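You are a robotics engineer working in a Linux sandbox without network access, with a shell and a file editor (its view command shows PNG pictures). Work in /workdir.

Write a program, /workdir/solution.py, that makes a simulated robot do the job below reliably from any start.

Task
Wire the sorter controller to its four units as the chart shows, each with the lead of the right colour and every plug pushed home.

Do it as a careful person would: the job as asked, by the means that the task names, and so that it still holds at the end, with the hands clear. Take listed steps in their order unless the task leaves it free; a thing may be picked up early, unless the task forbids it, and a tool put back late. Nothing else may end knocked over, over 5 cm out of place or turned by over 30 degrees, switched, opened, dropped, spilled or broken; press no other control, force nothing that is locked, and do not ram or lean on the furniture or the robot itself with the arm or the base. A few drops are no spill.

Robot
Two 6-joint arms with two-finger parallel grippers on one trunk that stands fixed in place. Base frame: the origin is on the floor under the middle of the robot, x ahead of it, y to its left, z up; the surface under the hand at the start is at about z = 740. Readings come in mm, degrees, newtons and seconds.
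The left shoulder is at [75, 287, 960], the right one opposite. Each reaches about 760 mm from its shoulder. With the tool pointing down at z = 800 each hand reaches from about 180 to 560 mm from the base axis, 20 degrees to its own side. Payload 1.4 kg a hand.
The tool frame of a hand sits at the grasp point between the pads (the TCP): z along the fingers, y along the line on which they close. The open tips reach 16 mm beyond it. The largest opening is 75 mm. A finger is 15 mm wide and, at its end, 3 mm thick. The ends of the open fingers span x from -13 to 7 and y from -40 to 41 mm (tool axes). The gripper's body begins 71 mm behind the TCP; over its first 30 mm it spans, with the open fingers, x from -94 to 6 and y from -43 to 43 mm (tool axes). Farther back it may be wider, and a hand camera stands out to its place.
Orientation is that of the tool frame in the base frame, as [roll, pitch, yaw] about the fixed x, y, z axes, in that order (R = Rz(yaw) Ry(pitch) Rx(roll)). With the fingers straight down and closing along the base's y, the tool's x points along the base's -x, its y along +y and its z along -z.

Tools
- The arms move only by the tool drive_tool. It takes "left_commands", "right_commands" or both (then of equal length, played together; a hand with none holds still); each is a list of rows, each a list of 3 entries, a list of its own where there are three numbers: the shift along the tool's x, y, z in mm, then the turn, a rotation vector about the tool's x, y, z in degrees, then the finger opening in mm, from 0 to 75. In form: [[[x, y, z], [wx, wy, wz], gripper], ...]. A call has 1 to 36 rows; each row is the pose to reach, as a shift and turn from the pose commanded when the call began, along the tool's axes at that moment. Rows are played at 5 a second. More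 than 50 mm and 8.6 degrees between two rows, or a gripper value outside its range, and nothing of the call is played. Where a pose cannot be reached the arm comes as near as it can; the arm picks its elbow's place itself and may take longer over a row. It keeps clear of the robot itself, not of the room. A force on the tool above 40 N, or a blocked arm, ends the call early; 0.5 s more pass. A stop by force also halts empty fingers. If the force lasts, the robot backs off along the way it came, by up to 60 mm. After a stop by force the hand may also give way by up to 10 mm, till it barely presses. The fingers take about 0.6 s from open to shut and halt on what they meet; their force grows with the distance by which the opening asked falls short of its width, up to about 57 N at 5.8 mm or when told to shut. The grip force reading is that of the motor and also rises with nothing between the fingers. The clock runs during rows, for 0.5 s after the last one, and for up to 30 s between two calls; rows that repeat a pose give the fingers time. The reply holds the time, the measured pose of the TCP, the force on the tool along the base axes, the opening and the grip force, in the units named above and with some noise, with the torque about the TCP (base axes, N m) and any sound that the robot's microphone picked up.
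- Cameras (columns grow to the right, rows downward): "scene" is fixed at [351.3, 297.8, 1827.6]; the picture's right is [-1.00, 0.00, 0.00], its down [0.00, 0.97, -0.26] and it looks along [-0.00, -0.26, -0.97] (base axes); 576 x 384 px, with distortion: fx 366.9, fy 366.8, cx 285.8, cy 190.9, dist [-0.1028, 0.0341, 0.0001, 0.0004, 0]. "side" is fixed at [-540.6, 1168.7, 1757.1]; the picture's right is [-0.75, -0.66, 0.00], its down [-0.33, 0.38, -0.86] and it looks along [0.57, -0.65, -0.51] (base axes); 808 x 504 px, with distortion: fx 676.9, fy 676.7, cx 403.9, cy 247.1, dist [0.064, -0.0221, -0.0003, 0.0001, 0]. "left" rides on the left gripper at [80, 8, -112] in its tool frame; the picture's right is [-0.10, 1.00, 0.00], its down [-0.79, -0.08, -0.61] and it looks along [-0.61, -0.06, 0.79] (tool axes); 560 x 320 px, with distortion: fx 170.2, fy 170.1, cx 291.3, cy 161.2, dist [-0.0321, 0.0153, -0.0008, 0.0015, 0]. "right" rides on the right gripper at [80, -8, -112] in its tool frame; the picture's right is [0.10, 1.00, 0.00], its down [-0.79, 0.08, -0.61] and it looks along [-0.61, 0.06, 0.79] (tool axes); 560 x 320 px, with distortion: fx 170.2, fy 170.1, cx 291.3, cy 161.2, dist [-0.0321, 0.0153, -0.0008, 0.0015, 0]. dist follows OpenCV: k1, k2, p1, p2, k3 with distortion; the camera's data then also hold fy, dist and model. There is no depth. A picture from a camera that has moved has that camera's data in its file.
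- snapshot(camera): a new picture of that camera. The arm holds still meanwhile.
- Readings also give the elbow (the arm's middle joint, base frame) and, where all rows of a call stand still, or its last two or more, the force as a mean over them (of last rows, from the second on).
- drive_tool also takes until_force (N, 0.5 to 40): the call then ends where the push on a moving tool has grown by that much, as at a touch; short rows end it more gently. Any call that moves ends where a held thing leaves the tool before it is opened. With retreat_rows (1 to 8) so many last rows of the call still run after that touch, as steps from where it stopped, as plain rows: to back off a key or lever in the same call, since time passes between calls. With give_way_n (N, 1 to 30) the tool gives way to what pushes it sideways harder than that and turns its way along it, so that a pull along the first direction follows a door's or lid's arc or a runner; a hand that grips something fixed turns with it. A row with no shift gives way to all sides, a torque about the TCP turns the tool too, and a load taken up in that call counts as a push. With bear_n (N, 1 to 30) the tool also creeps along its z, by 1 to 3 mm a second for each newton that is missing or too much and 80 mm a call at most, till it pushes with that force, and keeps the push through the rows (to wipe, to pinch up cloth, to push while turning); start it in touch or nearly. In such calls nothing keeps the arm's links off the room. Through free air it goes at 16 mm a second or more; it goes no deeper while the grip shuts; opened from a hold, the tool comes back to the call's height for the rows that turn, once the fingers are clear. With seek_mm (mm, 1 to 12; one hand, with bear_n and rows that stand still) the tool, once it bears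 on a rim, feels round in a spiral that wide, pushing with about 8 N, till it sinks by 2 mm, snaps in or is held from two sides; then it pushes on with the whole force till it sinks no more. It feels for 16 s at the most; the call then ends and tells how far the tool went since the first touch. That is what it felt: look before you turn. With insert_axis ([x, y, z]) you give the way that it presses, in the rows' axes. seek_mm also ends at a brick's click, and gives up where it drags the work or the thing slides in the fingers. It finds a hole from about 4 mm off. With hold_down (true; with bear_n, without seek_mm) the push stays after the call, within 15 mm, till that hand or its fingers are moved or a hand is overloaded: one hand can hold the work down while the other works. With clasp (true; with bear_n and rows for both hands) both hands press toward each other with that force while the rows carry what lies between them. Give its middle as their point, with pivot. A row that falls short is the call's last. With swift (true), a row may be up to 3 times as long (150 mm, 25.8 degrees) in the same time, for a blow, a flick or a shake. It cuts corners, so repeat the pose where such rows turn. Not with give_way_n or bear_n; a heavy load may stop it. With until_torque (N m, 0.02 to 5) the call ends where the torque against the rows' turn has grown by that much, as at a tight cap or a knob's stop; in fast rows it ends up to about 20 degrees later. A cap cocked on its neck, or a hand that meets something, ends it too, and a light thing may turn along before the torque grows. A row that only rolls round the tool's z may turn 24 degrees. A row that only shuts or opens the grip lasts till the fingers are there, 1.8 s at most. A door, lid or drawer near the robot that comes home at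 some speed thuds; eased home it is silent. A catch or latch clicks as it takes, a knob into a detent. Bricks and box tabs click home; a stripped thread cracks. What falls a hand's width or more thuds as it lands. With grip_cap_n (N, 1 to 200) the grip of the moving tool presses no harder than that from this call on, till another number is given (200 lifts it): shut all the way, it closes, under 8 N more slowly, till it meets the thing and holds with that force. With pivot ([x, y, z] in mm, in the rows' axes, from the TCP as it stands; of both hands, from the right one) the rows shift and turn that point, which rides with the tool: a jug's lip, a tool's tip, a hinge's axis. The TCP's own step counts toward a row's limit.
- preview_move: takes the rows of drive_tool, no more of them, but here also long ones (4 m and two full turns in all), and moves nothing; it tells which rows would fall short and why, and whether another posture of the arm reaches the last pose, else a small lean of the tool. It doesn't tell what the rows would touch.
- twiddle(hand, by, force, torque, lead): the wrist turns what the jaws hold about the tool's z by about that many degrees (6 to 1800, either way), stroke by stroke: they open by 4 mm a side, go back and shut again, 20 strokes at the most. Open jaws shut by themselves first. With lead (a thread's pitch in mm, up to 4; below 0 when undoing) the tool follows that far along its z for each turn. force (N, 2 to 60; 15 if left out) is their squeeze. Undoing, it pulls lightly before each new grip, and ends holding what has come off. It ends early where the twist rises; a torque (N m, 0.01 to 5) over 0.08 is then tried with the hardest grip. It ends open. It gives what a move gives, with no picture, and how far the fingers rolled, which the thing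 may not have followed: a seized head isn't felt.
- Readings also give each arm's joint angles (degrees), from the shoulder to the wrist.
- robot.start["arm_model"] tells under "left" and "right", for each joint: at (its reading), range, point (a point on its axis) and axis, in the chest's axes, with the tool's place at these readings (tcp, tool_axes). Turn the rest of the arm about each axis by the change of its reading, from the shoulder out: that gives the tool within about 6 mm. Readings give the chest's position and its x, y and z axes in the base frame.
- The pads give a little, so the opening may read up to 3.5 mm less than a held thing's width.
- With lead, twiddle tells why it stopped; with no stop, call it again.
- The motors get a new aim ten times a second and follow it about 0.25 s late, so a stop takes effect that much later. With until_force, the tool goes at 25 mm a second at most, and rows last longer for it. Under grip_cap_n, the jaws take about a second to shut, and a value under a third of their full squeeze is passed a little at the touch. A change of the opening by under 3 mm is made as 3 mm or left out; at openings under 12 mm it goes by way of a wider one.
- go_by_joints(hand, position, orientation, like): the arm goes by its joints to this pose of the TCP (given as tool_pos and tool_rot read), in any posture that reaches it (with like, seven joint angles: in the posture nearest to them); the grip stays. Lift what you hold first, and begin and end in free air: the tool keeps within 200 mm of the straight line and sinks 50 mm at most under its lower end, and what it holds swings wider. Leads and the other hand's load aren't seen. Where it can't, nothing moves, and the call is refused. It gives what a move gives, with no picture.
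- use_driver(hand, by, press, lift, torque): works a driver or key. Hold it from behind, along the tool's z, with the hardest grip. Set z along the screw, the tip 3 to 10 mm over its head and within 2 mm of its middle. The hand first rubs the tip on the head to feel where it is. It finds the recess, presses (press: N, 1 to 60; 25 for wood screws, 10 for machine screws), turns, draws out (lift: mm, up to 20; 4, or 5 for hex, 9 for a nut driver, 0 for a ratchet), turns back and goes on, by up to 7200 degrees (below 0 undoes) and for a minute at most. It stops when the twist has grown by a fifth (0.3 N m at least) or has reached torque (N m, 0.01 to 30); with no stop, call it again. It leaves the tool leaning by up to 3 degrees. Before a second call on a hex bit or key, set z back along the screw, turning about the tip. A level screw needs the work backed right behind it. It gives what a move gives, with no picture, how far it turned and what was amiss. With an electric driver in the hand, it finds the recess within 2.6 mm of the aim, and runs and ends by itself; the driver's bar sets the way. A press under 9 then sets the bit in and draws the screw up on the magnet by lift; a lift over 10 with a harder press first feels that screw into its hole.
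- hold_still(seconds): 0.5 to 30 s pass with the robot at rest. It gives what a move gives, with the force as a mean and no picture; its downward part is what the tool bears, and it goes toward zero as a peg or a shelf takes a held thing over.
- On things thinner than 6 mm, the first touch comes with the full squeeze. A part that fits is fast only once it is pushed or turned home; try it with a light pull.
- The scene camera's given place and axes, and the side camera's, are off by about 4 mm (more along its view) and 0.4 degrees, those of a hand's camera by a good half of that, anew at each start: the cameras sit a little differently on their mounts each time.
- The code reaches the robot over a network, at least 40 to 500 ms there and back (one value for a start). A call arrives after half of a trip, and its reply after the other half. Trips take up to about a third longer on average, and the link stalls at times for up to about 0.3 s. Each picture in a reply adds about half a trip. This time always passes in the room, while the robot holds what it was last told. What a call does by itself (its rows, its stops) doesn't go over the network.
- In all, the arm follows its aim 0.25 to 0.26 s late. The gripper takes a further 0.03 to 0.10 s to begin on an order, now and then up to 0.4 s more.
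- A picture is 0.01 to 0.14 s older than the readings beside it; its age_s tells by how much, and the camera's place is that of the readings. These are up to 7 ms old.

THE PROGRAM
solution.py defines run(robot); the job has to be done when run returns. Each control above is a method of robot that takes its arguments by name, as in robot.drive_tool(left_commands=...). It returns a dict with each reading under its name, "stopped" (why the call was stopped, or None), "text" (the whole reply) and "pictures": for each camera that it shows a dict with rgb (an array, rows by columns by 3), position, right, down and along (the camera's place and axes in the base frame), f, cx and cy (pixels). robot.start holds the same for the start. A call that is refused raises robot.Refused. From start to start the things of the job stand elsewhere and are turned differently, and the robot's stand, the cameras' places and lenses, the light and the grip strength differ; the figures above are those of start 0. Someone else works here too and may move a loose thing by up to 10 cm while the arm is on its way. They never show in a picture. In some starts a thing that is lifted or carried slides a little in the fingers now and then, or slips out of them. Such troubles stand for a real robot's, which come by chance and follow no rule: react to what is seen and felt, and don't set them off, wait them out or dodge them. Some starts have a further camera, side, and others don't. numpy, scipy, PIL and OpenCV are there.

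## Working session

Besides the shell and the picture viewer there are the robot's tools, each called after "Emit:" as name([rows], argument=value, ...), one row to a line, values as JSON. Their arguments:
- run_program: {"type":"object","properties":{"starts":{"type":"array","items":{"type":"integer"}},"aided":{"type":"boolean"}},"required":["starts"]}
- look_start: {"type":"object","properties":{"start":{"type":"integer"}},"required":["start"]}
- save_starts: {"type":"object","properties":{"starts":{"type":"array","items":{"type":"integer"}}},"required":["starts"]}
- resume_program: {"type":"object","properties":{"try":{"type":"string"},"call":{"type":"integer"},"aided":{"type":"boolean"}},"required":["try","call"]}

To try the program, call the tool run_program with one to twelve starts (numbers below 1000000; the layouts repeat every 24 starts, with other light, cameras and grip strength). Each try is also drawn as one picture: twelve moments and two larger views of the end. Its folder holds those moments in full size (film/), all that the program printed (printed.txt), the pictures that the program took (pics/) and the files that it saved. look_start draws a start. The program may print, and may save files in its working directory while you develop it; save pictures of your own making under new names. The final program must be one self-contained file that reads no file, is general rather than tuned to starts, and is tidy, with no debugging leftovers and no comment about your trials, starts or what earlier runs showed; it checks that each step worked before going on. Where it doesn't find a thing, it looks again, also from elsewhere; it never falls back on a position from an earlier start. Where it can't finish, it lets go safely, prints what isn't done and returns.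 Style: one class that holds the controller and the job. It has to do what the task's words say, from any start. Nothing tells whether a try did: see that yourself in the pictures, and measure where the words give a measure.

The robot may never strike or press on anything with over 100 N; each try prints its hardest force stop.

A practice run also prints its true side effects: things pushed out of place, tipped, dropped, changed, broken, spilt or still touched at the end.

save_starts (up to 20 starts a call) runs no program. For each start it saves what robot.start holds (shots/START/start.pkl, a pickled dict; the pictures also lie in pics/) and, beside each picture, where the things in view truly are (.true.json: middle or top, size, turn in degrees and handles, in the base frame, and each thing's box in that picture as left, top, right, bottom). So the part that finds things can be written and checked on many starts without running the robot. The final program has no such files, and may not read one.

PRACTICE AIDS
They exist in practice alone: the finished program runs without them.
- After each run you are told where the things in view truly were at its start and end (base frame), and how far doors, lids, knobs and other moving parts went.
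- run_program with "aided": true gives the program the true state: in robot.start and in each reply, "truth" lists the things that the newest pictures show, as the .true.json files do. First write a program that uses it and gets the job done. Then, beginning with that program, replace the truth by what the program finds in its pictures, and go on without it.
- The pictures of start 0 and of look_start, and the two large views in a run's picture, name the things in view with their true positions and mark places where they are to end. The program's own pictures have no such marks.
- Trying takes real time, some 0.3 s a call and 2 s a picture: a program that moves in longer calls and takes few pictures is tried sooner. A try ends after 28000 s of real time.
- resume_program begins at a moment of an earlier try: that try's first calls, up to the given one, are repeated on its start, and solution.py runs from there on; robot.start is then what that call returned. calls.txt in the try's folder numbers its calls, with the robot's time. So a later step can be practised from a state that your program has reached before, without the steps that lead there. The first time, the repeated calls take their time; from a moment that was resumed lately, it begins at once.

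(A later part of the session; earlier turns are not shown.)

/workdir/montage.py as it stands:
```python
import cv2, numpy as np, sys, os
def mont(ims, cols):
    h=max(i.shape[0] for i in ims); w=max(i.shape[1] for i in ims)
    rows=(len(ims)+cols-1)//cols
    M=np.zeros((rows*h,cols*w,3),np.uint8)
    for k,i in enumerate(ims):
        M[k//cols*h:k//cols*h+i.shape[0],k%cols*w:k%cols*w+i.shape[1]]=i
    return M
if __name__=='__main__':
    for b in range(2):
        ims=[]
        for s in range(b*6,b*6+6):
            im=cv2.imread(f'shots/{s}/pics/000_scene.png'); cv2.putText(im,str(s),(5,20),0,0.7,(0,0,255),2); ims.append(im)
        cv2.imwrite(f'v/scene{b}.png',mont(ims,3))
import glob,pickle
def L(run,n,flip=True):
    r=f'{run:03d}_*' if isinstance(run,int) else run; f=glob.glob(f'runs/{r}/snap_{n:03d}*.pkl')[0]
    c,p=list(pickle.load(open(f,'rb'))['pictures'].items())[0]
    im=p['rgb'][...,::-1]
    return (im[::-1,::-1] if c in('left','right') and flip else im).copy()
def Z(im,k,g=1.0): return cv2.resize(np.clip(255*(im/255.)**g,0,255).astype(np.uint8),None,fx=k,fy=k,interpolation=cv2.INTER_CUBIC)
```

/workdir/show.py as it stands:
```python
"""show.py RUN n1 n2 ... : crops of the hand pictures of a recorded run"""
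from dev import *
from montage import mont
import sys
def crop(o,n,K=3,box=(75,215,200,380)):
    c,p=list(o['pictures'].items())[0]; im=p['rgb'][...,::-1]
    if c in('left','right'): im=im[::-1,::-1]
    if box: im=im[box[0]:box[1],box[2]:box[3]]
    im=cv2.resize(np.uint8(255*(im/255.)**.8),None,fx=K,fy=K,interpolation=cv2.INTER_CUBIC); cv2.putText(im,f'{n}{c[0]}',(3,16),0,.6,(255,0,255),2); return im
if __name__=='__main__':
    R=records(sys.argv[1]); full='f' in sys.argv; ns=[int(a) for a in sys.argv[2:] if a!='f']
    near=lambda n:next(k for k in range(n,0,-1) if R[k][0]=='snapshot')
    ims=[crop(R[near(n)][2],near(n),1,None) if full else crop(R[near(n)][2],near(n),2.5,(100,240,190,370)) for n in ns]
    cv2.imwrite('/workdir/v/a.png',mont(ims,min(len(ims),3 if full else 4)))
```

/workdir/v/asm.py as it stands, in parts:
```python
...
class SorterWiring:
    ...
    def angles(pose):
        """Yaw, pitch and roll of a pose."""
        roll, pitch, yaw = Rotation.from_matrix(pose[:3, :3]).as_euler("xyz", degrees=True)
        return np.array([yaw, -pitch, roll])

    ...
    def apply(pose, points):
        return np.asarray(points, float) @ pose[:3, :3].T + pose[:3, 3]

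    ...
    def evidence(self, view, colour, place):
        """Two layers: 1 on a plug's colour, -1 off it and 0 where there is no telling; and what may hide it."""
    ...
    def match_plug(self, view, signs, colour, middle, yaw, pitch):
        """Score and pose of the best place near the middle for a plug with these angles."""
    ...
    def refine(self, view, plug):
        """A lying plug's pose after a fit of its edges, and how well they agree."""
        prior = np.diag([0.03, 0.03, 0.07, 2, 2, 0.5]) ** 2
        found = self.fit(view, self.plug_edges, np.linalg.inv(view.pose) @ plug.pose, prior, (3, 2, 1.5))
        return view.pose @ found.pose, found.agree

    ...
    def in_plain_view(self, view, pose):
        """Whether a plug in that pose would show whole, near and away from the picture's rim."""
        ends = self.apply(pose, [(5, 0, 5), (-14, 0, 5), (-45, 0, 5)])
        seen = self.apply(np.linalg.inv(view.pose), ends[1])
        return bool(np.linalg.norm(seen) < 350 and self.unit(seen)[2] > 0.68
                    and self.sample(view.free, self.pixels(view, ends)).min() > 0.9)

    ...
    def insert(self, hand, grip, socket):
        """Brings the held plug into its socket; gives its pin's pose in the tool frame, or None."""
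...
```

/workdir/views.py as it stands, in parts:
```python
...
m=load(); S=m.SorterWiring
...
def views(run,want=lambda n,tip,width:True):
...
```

```bash
cd /workdir && cat > t_w.py <<'EOF'
from views import *
import sys
ims=[]
for spec in sys.argv[1:]:
  run,ns=spec.split(':'); ns=[int(a) for a in ns.split(',')]
  for J,v in views(run,lambda n,t,w:n in ns):
    for im in (np.uint8(255*v.rgb[...,::-1]**.8), cv2.cvtColor(np.uint8(255*v.colours['white']),cv2.COLOR_GRAY2BGR)):
        im=cv2.resize(im[::-1,::-1][100:300,110:450],None,fx=2.4,fy=2.4,interpolation=cv2.INTER_CUBIC); cv2.putText(im,str(v.n),(3,16),0,.6,(255,0,255),2); ims.append(im)
cv2.imwrite('v/a.png',mont(ims,2))
EOF
python3 t_w.py 017_start18:76,122,263 017_start8:166
```

```text
(no output)
```

View /workdir/v/a.png

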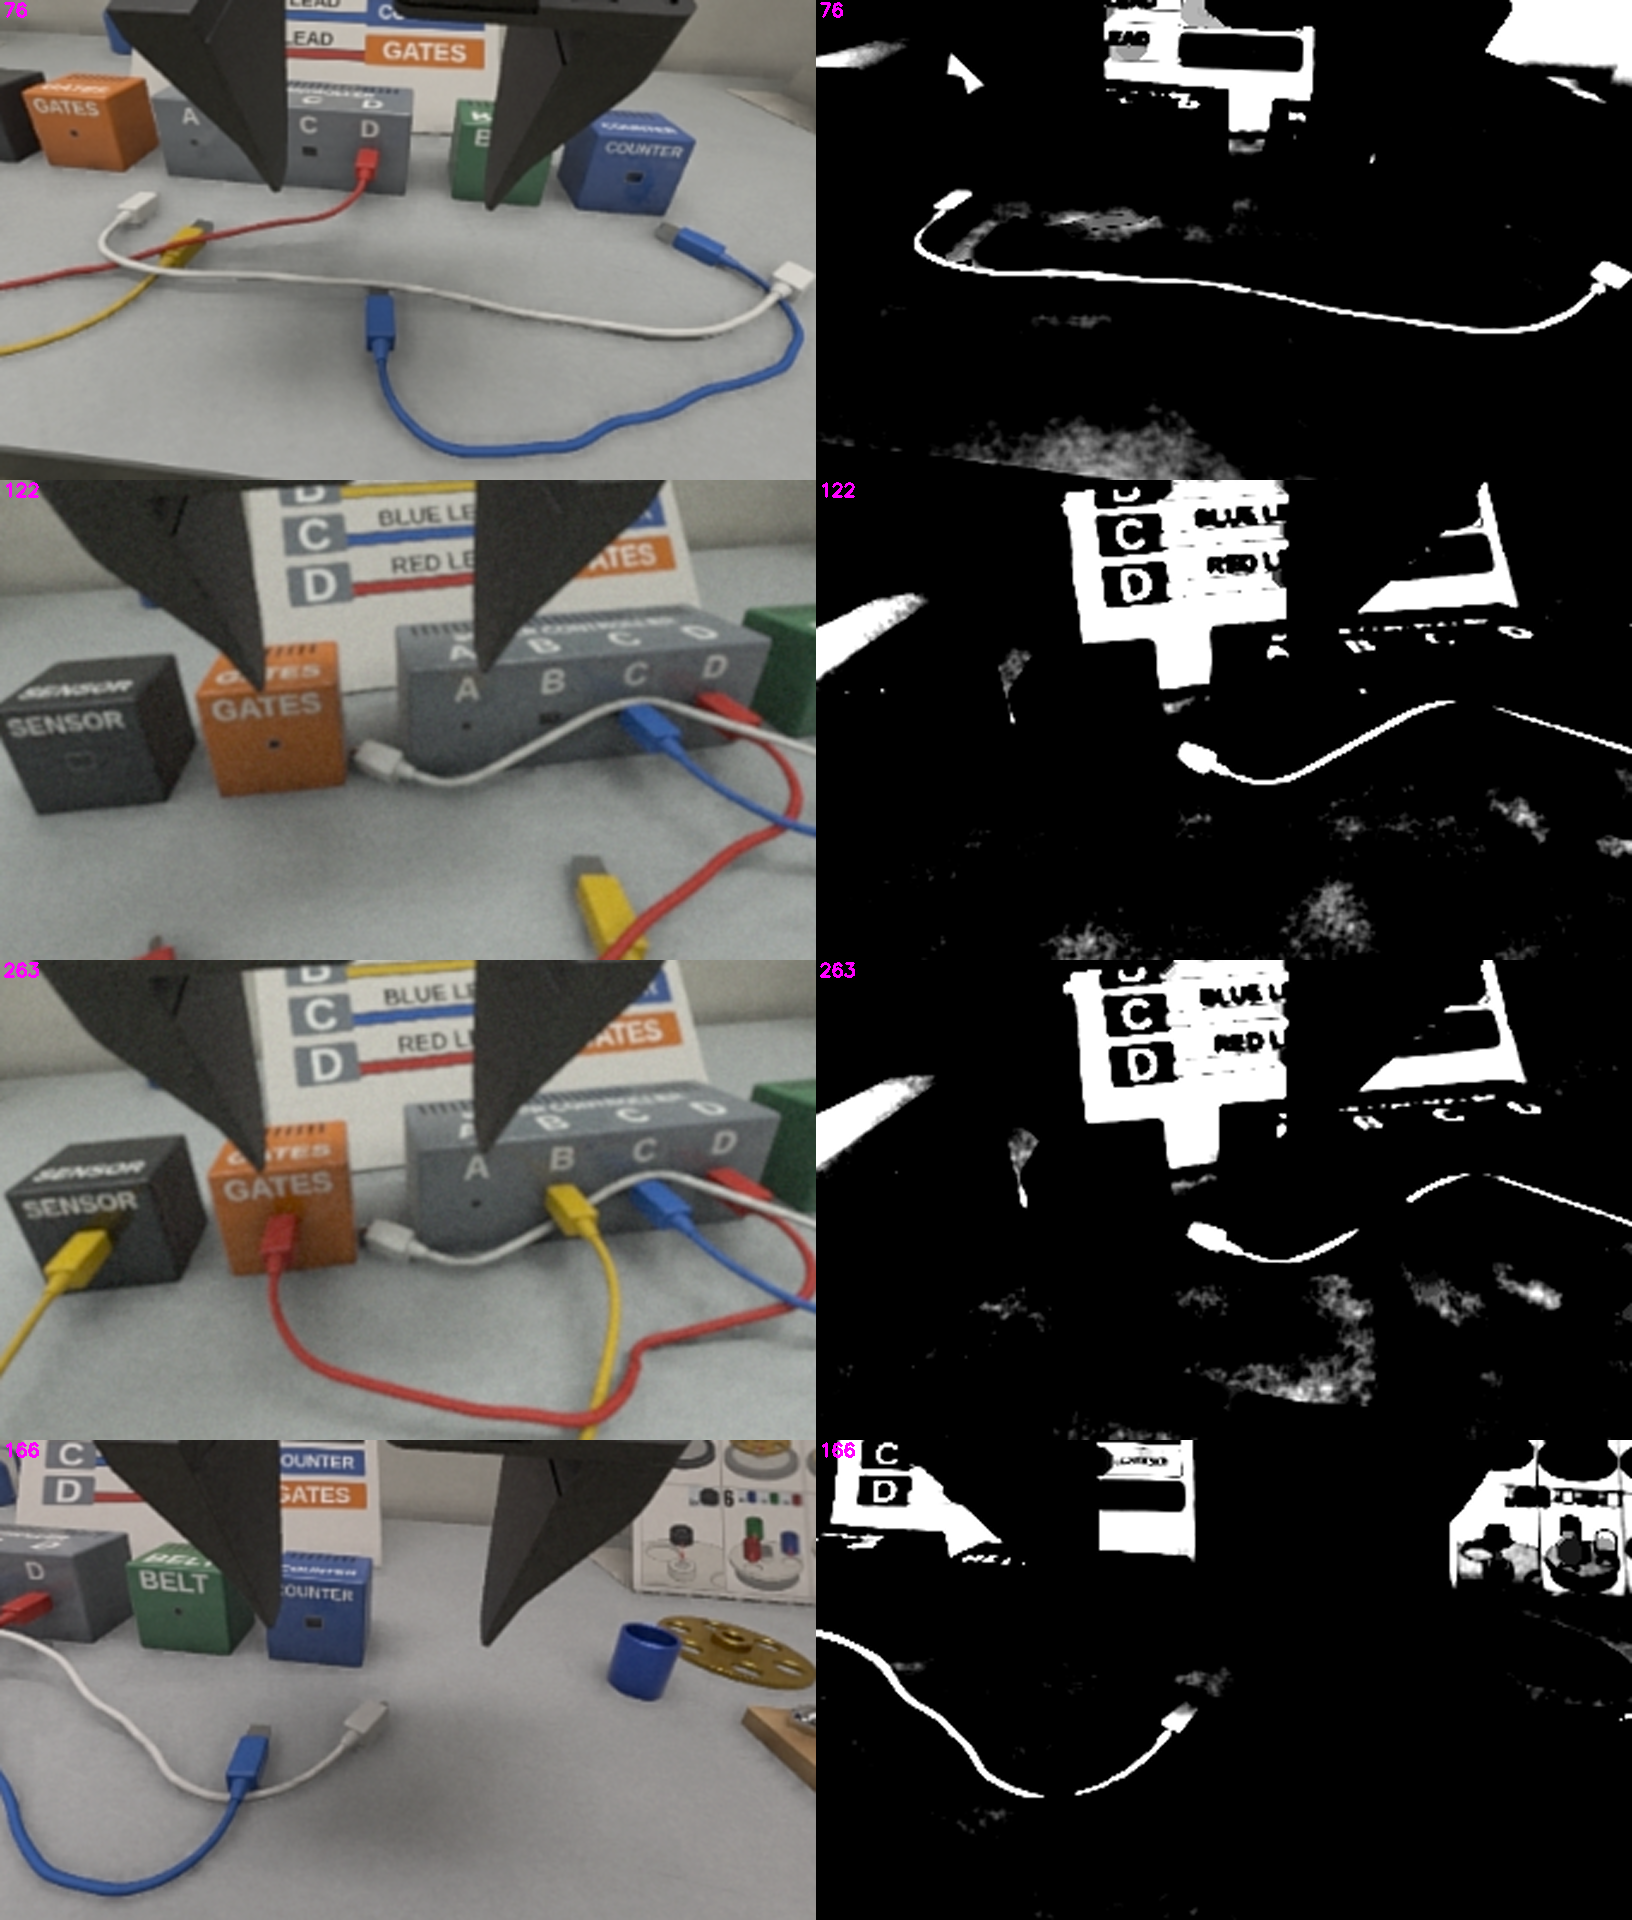

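```bash
cd /workdir && grep -h -B4 -A3 "40 N" runs/017*/log.txt | cut -c1-200; grep "miss" runs/017*/log.txt | awk '{gsub(/[\[\],]/,""); if ($NF>6 || $(NF-2)>6 || $(NF-2)<-6) print}' | cut -c1-150; python3 - <<'EOF'
import sys; sys.path.insert(0,'/workdir')
from show import *
ims=[]
for run,ns in (('017_start18',(81,83,87,133)),('017_start15',(210,212)),('017_start17',(176,178,180,182)),('017_start5',(18,20))):
    from t_push import raw
    R=raw(run)
    for n in ns:
        k=next(k for k in range(n,0,-1) if R[k][0]=='snapshot'); im=crop(R[k][2],k,1,None); cv2.putText(im,run[4:],(80,16),0,.6,(255,0,255),2); ims.append(im)
cv2.imwrite('v/a.png',mont(ims,3))
EOF
```

```text
205 == connect COUNTER 335.1
205 pick {'hand': 'right', 'tilt': 38, 'slant': 1, 'opening': 34, 'aside': 0, 'roll': 0} 0.00
208    follow 0.92 [-145.4 -336.4 7.0][-48.5 0.7 0.8]0.95 [-145.0 -337.2 6.8][-48.9 1.5 0.1]0.94 2.03
210    follow 0.76 [-144.7 -337.6 6.9][-49.3 1.2 0.3]0.90 [-145.4 -337.1 7.2][-49.6 1.6 -0.8]0.90 1.90
211    STOP stopped in row 5 (right hand): the force on the tool passed its limit at 40 N (the readings are from after the stop); the commanded pose is now the measured one
212    miss [-1.7 -1.5 1.8] [-1.3, 0.6, 1.6]
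213    shut 14.9 59.4
214    grip [0.2 0.2 0.1] [-0.1 0.0 0.0] 0.67 tip [-24.5 -2.5 -4.9] row 0.87
--
177    follow 0.68 [-87.3 -268.1 7.4][7.6 -0.9 0.3]0.77
179    miss [-1.6 -2.1 3.0] [-8.4, -2.6, 13.0]
181    miss [-1.9 -0.9 3.1] [-9.4, -4.5, 14.5]
183    miss [-1.4 -2.1 2.7] [-8.8, -3.9, 13.8]
184    STOP stopped in row 1 (right hand): the force on the tool passed its limit at 40 N (the readings are from after the stop); the commanded pose is now the measured one
184    shut 25.7 0.1
190 view left [-123.8 213.2 110.5] 0.84 w*1.3(-84,14,-172,9) b2.0(-51,-327,-14,0) r*2.2(-39,214,5,0)
190 == connect GATES 293.0
--
11 view right [-170.8 -361.7 111.1] 0.96 w*1.5(-123,-392,-2,0) w1.6(-126,-3,-4,0) y2.0(-26,38,-3,0) y1.6(62,409,-11,0) b1.6(37,-419,-13,0) b1.6(72,-131,-7,0) r2.0(-9,97,11,1) r1.9(-109,378,15,0)
13 view right [-44.4 -127.5 112.2] 0.96 w1.6(-126,-3,-4,0) w1.5(-123,-392,-2,0) y*2.1(-27,38,-3,0) y1.6(62,409,-11,0) b*1.9(74,-131,-6,-1) b1.6(37,-419,-13,0) r2.0(-9,97,11,1) r1.9(-109,378,15,0)
13 == connect C 28.1
13 haul right 22 [-15.4 -237.4 85.1 1.0] 0 25 -26
20    STOP stopped in row 1 (right hand): the force on the tool passed its limit at 40 N (the readings are from after the stop); the commanded pose is now the measured one
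20    pinch 10.1 [-14.7 -237.7 4.1]
21    pinched {'white': 0.0, 'yellow': 0.0, 'blue': 0.7, 'red': 0.0}
26 view right [-43.9 -132.8 113.9] 0.96 w1.6(-126,-3,-4,0) w1.5(-123,-392,-2,0) y*2.0(-27,38,-4,0) y1.6(62,409,-11,0) b*1.8(74,-131,-6,-1) b1.6(37,-419,-13,0) r2.0(-9,97,11,1) r1.9(-109,378,15,0)
runs/017_start0/log.txt:226    miss -2.7 2.3 3.0 -3.9 -1.5 7.3
runs/017_start0/log.txt:228    miss -2.6 2.1 2.5 -6.0 0.5 8.2
runs/017_start0/log.txt:230    miss -2.4 1.9 2.3 -5.7 1.4 6.9
runs/017_start15/log.txt:160    miss -1.2 1.0 1.9 -3.2 1.3 8.3
runs/017_start17/log.txt:179    miss -1.6 -2.1 3.0 -8.4 -2.6 13.0
runs/017_start17/log.txt:181    miss -1.9 -0.9 3.1 -9.4 -4.5 14.5
runs/017_start17/log.txt:183    miss -1.4 -2.1 2.7 -8.8 -3.9 13.8
runs/017_start17/log.txt:227    miss -2.9 0.5 4.2 -8.9 -2.3 14.5
runs/017_start17/log.txt:229    miss -2.8 0.9 4.3 -9.9 -2.7 14.5
runs/017_start18/log.txt:83    miss 0.9 -1.9 4.3 -4.3 -1.7 10.9
runs/017_start18/log.txt:85    miss 1.0 -2.1 4.3 -5.7 -3.3 8.2
runs/017_start18/log.txt:87    miss 1.1 -2.0 4.4 -6.0 -3.9 10.9
runs/017_start18/log.txt:303    miss -3.0 -1.8 4.5 -10.2 -3.1 15.8
runs/017_start18/log.txt:305    miss -2.7 -2.0 4.3 -10.6 -2.5 14.9
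runs/017_start18/log.txt:307    miss -2.4 -2.0 4.0 -9.9 -1.0 15.3
runs/017_start18/log.txt:403    miss -1.6 -2.7 4.7 -5.5 -3.3 9.7
runs/017_start18/log.txt:405    miss -1.7 -2.5 4.5 -6.7 -0.5 7.0
runs/017_start18/log.txt:407    miss -1.5 -2.8 4.5 -5.0 -1.4 8.8
runs/017_start3/log.txt:203    miss -1.9 0.7 2.2 -5.5 -2.6 11.6
runs/017_start3/log.txt:240    miss -0.5 -0.8 3.1 -5.7 -2.2 8.2
runs/017_start3/log.txt:242    miss -0.4 -0.8 2.8 -5.1 -0.4 6.9
runs/017_start3/log.txt:244    miss -0.3 -0.8 2.8 -3.7 -2.1 9.6
runs/017_start5/log.txt:182    miss -0.3 -4.2 1.5 -3.7 2.1 9.2
runs/017_start5/log.txt:184    miss 0.2 -3.7 1.6 -6.6 2.0 8.6
runs/017_start7/log.txt:203    miss -0.3 -0.2 3.0 -0.5 -1.3 6.3
runs/017_start7/log.txt:205    miss -0.2 -0.3 3.0 -1.5 -2.5 7.5
```

View /workdir/v/a.png

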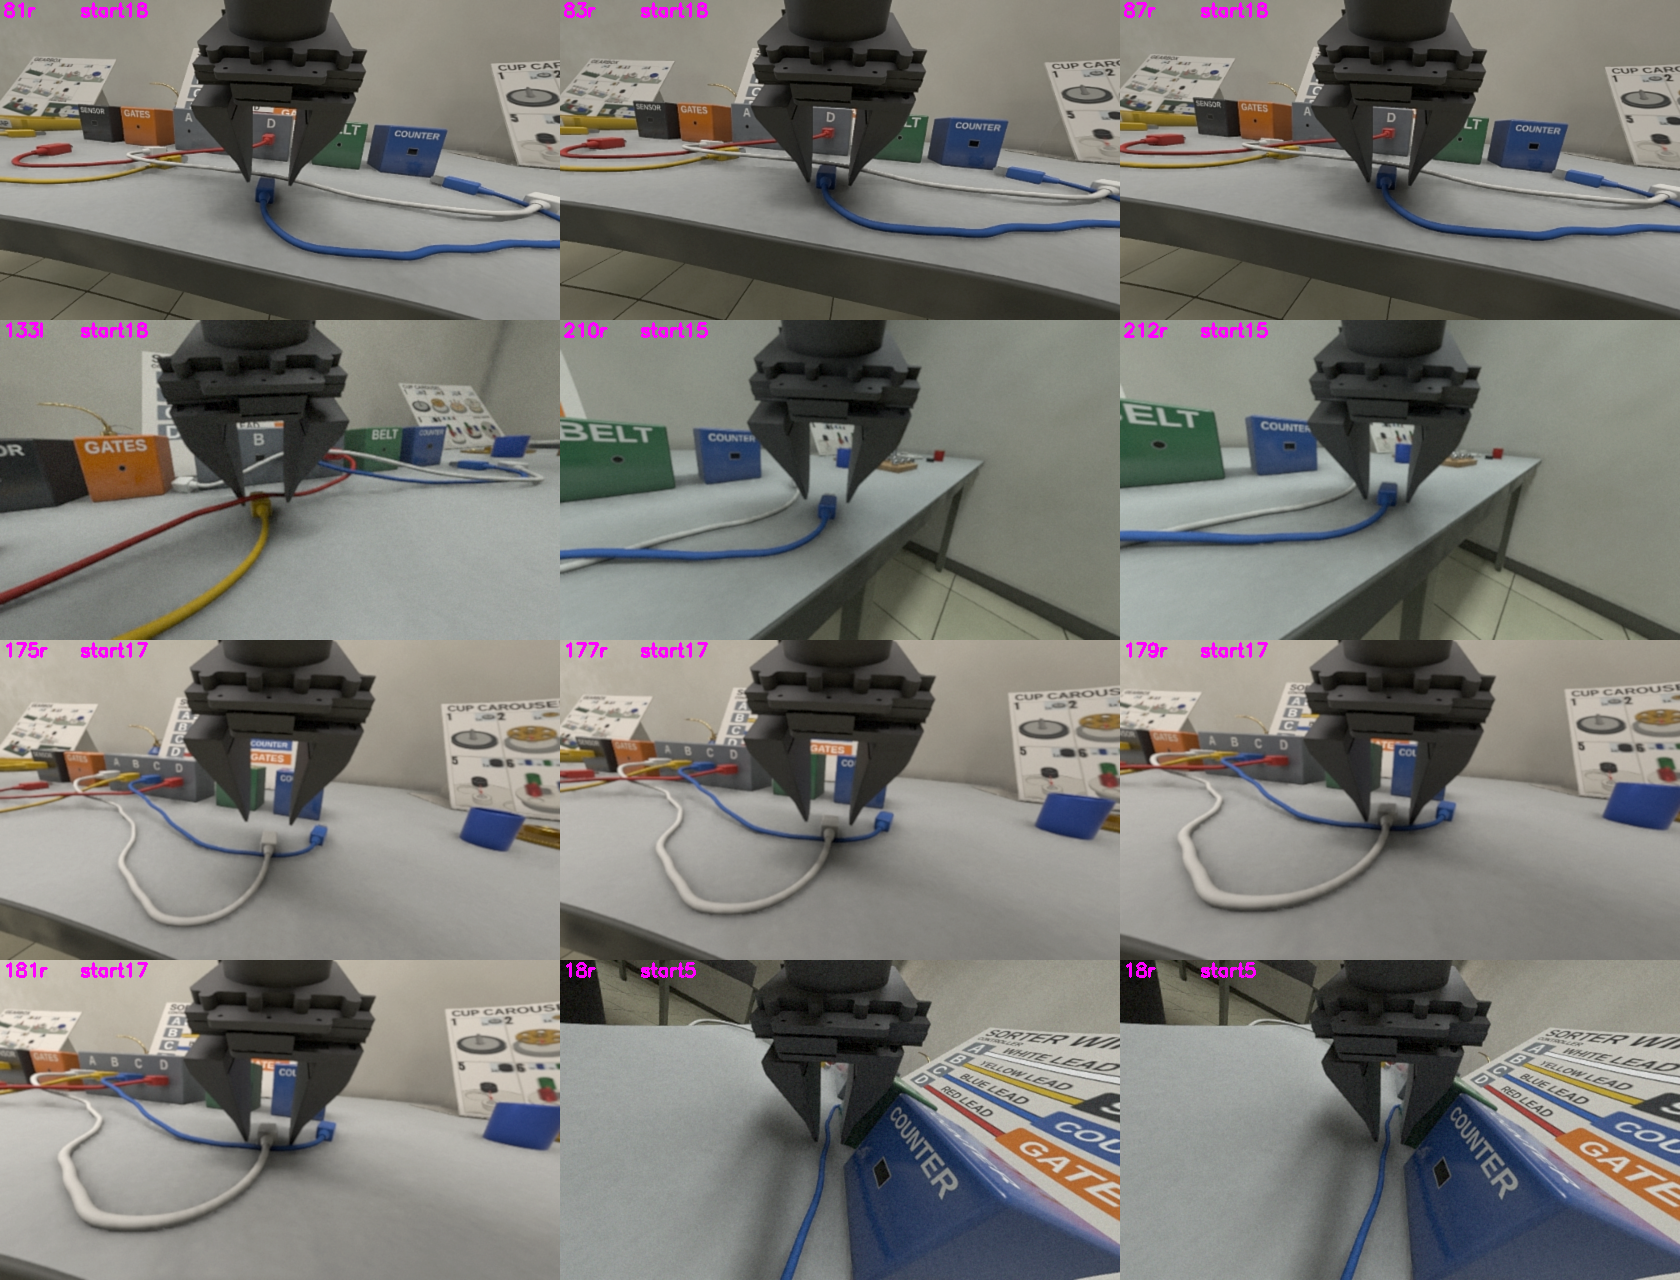

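```bash
cd /workdir && cat > t_nose.py <<'EOF'
from views import *
import sys,time
for run,c,lo,hi in (('017_start8','red',158,262),('016_start7','yellow',216,330),('016_start3','white',257,345),('017_start3','white',5,20)):
  for J,v in views(run,lambda n,t,w:lo<=n<=hi and w>20):
    for cc,P in v.truth:
        a=S.angles(P)
        if cc==c and abs(a[1])>10 and P[2,3]<30 and J.in_plain_view(v,P):
            mid=S.apply(P,(-14,0,0)); signs=J.evidence(v,c,mid); out=[]
            for pitch in (-24,-12,0,12,24):
                sc,Q=max((J.match_plug(v,signs,c,mid,a[0]+t,pitch) for t in range(-48,49,6)),key=lambda m:m[0])
                F,ag=J.refine(v,types.SimpleNamespace(pose=Q))
                out.append('%d:%.2f/%.2f y%d'%(pitch,sc,ag,S.angles(Q)[0]))
            print(run[4:],v.n,'z%d'%S.apply(v.tool,S.FINGERTIP)[2],'true',a[:2].round(),'%.2f'%J.refine(v,types.SimpleNamespace(pose=P))[1],' | '.join(out))
EOF
python3 t_nose.py
```

```text
start8 158 z111 true [ 57. -22.] 0.88 -24:1.60/0.83 y50 | -12:1.47/0.78 y69 | 0:1.50/0.79 y92 | 12:1.48/0.72 y92 | 24:1.50/0.62 y105
start8 161 z41 true [ 57. -22.] 0.85 -24:1.55/0.72 y99 | -12:1.18/0.45 y105 | 0:1.03/0.58 y45 | 12:1.07/0.49 y45 | 24:1.08/0.50 y39
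start8 218 z112 true [ 57. -23.] 0.81 -24:1.64/0.79 y45 | -12:1.51/0.81 y75 | 0:1.54/0.75 y87 | 12:1.54/0.71 y105 | 24:1.53/0.55 y105
start8 221 z43 true [ 57. -23.] 0.90 -24:1.57/0.85 y63 | -12:1.45/0.69 y50 | 0:1.42/0.64 y45 | 12:1.35/0.51 y38 | 24:1.33/0.58 y20
start8 223 z18 true [ 57. -23.] 0.83 -24:1.51/0.81 y50 | -12:1.39/0.55 y75 | 0:1.35/0.54 y87 | 12:1.29/0.36 y99 | 24:1.21/0.40 y105
start8 226 z113 true [ 57. -23.] 0.84 -24:1.61/0.80 y45 | -12:1.50/0.79 y75 | 0:1.56/0.80 y87 | 12:1.52/0.72 y99 | 24:1.51/0.53 y105
start8 229 z41 true [ 57. -23.] 0.90 -24:1.34/0.54 y63 | -12:1.55/0.42 y56 | 0:1.42/0.41 y57 | 12:1.27/0.44 y56 | 24:1.17/0.35 y45
start8 232 z113 true [ 57. -23.] 0.83 -24:1.58/0.78 y38 | -12:1.48/0.74 y69 | 0:1.54/0.80 y81 | 12:1.52/0.70 y105 | 24:1.50/0.59 y105
start8 244 z113 true [ 53. -24.] 0.88 -24:1.57/0.86 y47 | -12:1.47/0.78 y71 | 0:1.54/0.74 y83 | 12:1.54/0.72 y95 | 24:1.50/0.63 y101
start8 247 z39 true [ 53. -24.] 0.86 -24:1.41/0.69 y58 | -12:1.48/0.65 y53 | 0:1.34/0.41 y101 | 12:1.21/0.41 y29 | 24:1.16/0.45 y5
start8 250 z114 true [ 53. -24.] 0.93 -24:1.58/0.86 y41 | -12:1.47/0.79 y65 | 0:1.48/0.72 y89 | 12:1.48/0.75 y95 | 24:1.47/0.64 y101
start8 253 z43 true [ 53. -24.] 0.90 -24:1.49/0.69 y101 | -12:1.13/0.27 y101 | 0:0.99/0.41 y5 | 12:0.98/0.46 y35 | 24:0.99/0.34 y29
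start8 256 z114 true [ 53. -24.] 0.85 -24:1.61/0.83 y41 | -12:1.50/0.75 y71 | 0:1.53/0.65 y89 | 12:1.51/0.69 y101 | 24:1.47/0.62 y101
start8 259 z41 true [ 53. -24.] 0.63 -24:1.47/0.50 y58 | -12:1.59/0.54 y101 | 0:1.46/0.37 y101 | 12:1.15/0.28 y53 | 24:1.04/0.35 y47
start7 216 z111 true [101. -11.] 0.80 -24:1.81/0.68 y83 | -12:1.79/0.82 y95 | 0:1.79/0.70 y113 | 12:1.79/0.72 y125 | 24:1.76/0.71 y131
start7 305 z112 true [101. -20.] 0.59 -24:1.69/0.51 y89 | -12:1.69/0.56 y106 | 0:1.69/0.47 y119 | 12:1.70/0.60 y131 | 24:1.71/0.63 y143
start7 308 z44 true [101. -20.] 0.77 -24:1.22/0.63 y95 | -12:1.13/0.40 y83 | 0:1.19/0.26 y71 | 12:1.22/0.38 y71 | 24:1.20/0.44 y65
start7 310 z18 true [101. -20.] 0.48 -24:1.30/0.75 y95 | -12:1.37/0.59 y95 | 0:1.32/0.40 y95 | 12:1.19/0.38 y59 | 24:1.08/0.41 y53
start7 312 z0 true [100. -18.] 0.60 -24:1.09/0.28 y112 | -12:1.17/0.71 y99 | 0:1.17/0.63 y93 | 12:1.08/0.45 y51 | 24:0.96/0.36 y51
start3 257 z109 true [-120.  -33.] 0.85 -24:1.79/0.76 y-125 | -12:1.88/0.70 y-131 | 0:1.90/0.55 y-143 | 12:1.80/0.53 y-149 | 24:1.63/0.51 y-155
start3 280 z113 true [-120.  -33.] 0.56 -24:1.63/0.39 y-77 | -12:1.45/0.44 y-101 | 0:1.33/0.58 y-167 | 12:1.22/0.45 y-167 | 24:1.17/0.28 y-167
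start3 304 z114 true [-112.  -16.] 0.82 -24:1.64/0.76 y-105 | -12:1.67/0.84 y-117 | 0:1.76/0.77 y-123 | 12:1.79/0.68 y-136 | 24:1.88/0.57 y-141
start3 306 z111 true [-112.  -16.] 0.90 -24:1.63/0.87 y-99 | -12:1.70/0.82 y-117 | 0:1.83/0.66 y-123 | 12:1.88/0.64 y-141 | 24:1.78/0.55 y-148
start3 309 z53 true [-112.  -16.] 0.79 -24:1.53/0.84 y-99 | -12:1.66/0.72 y-117 | 0:1.75/0.62 y-123 | 12:1.86/0.51 y-136 | 24:1.83/0.30 y-148
start3 311 z29 true [-112.  -16.] 0.87 -24:1.51/0.33 y-112 | -12:1.51/0.31 y-130 | 0:1.66/0.21 y-148 | 12:1.82/0.34 y-148 | 24:1.72/0.32 y-159
start3 320 z114 true [-112.  -16.] 0.89 -24:1.74/0.99 y-112 | -12:1.80/0.96 y-117 | 0:1.90/0.83 y-123 | 12:1.94/0.66 y-130 | 24:1.90/0.56 y-136
start3 322 z112 true [-112.  -16.] 0.83 -24:1.67/0.86 y-105 | -12:1.82/0.80 y-117 | 0:1.90/0.80 y-130 | 12:1.88/0.62 y-141 | 24:1.70/0.55 y-148
start3 325 z41 true [-112.  -16.] 0.72 -24:1.41/0.69 y-94 | -12:1.52/0.69 y-123 | 0:1.72/0.48 y-148 | 12:1.65/0.36 y-160 | 24:1.41/0.48 y-159
start3 343 z114 true [-113.  -16.] 0.85 -24:1.67/0.82 y-113 | -12:1.74/0.72 y-118 | 0:1.83/0.61 y-125 | 12:1.88/0.60 y-131 | 24:1.89/0.62 y-130
start3 345 z112 true [-113.  -16.] 0.86 -24:1.68/0.87 y-106 | -12:1.77/0.79 y-118 | 0:1.87/0.75 y-131 | 12:1.90/0.61 y-142 | 24:1.75/0.62 y-149
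start3 6 z114 true [23. 24.] 0.96 -24:1.56/0.58 y-18 | -12:1.56/0.51 y-6 | 0:1.54/0.62 y0 | 12:1.48/0.92 y17 | 24:1.54/0.96 y29
start3 9 z112 true [23. 24.] 0.75 -24:1.61/0.55 y23 | -12:1.70/0.80 y23 | 0:1.67/0.83 y23 | 12:1.63/0.74 y17 | 24:1.55/0.49 y17
start3 13 z112 true [23. 24.] 0.94 -24:1.75/0.85 y17 | -12:1.73/0.78 y17 | 0:1.72/0.78 y17 | 12:1.72/0.79 y17 | 24:1.70/0.99 y23
start3 16 z96 true [23. 24.] 0.75 -24:1.74/0.71 y17 | -12:1.71/0.64 y17 | 0:1.69/0.67 y17 | 12:1.64/0.79 y23 | 24:1.63/0.75 y23
start3 18 z41 true [23. 24.] 0.88 -24:1.80/0.48 y17 | -12:1.79/0.58 y17 | 0:1.77/0.49 y17 | 12:1.72/0.54 y17 | 24:1.66/0.65 y17
start3 20 z16 true [23. 24.] 1.00 -24:1.57/0.81 y17 | -12:1.61/0.67 y17 | 0:1.63/0.71 y17 | 12:1.50/0.87 y17 | 24:1.40/0.82 y11
```

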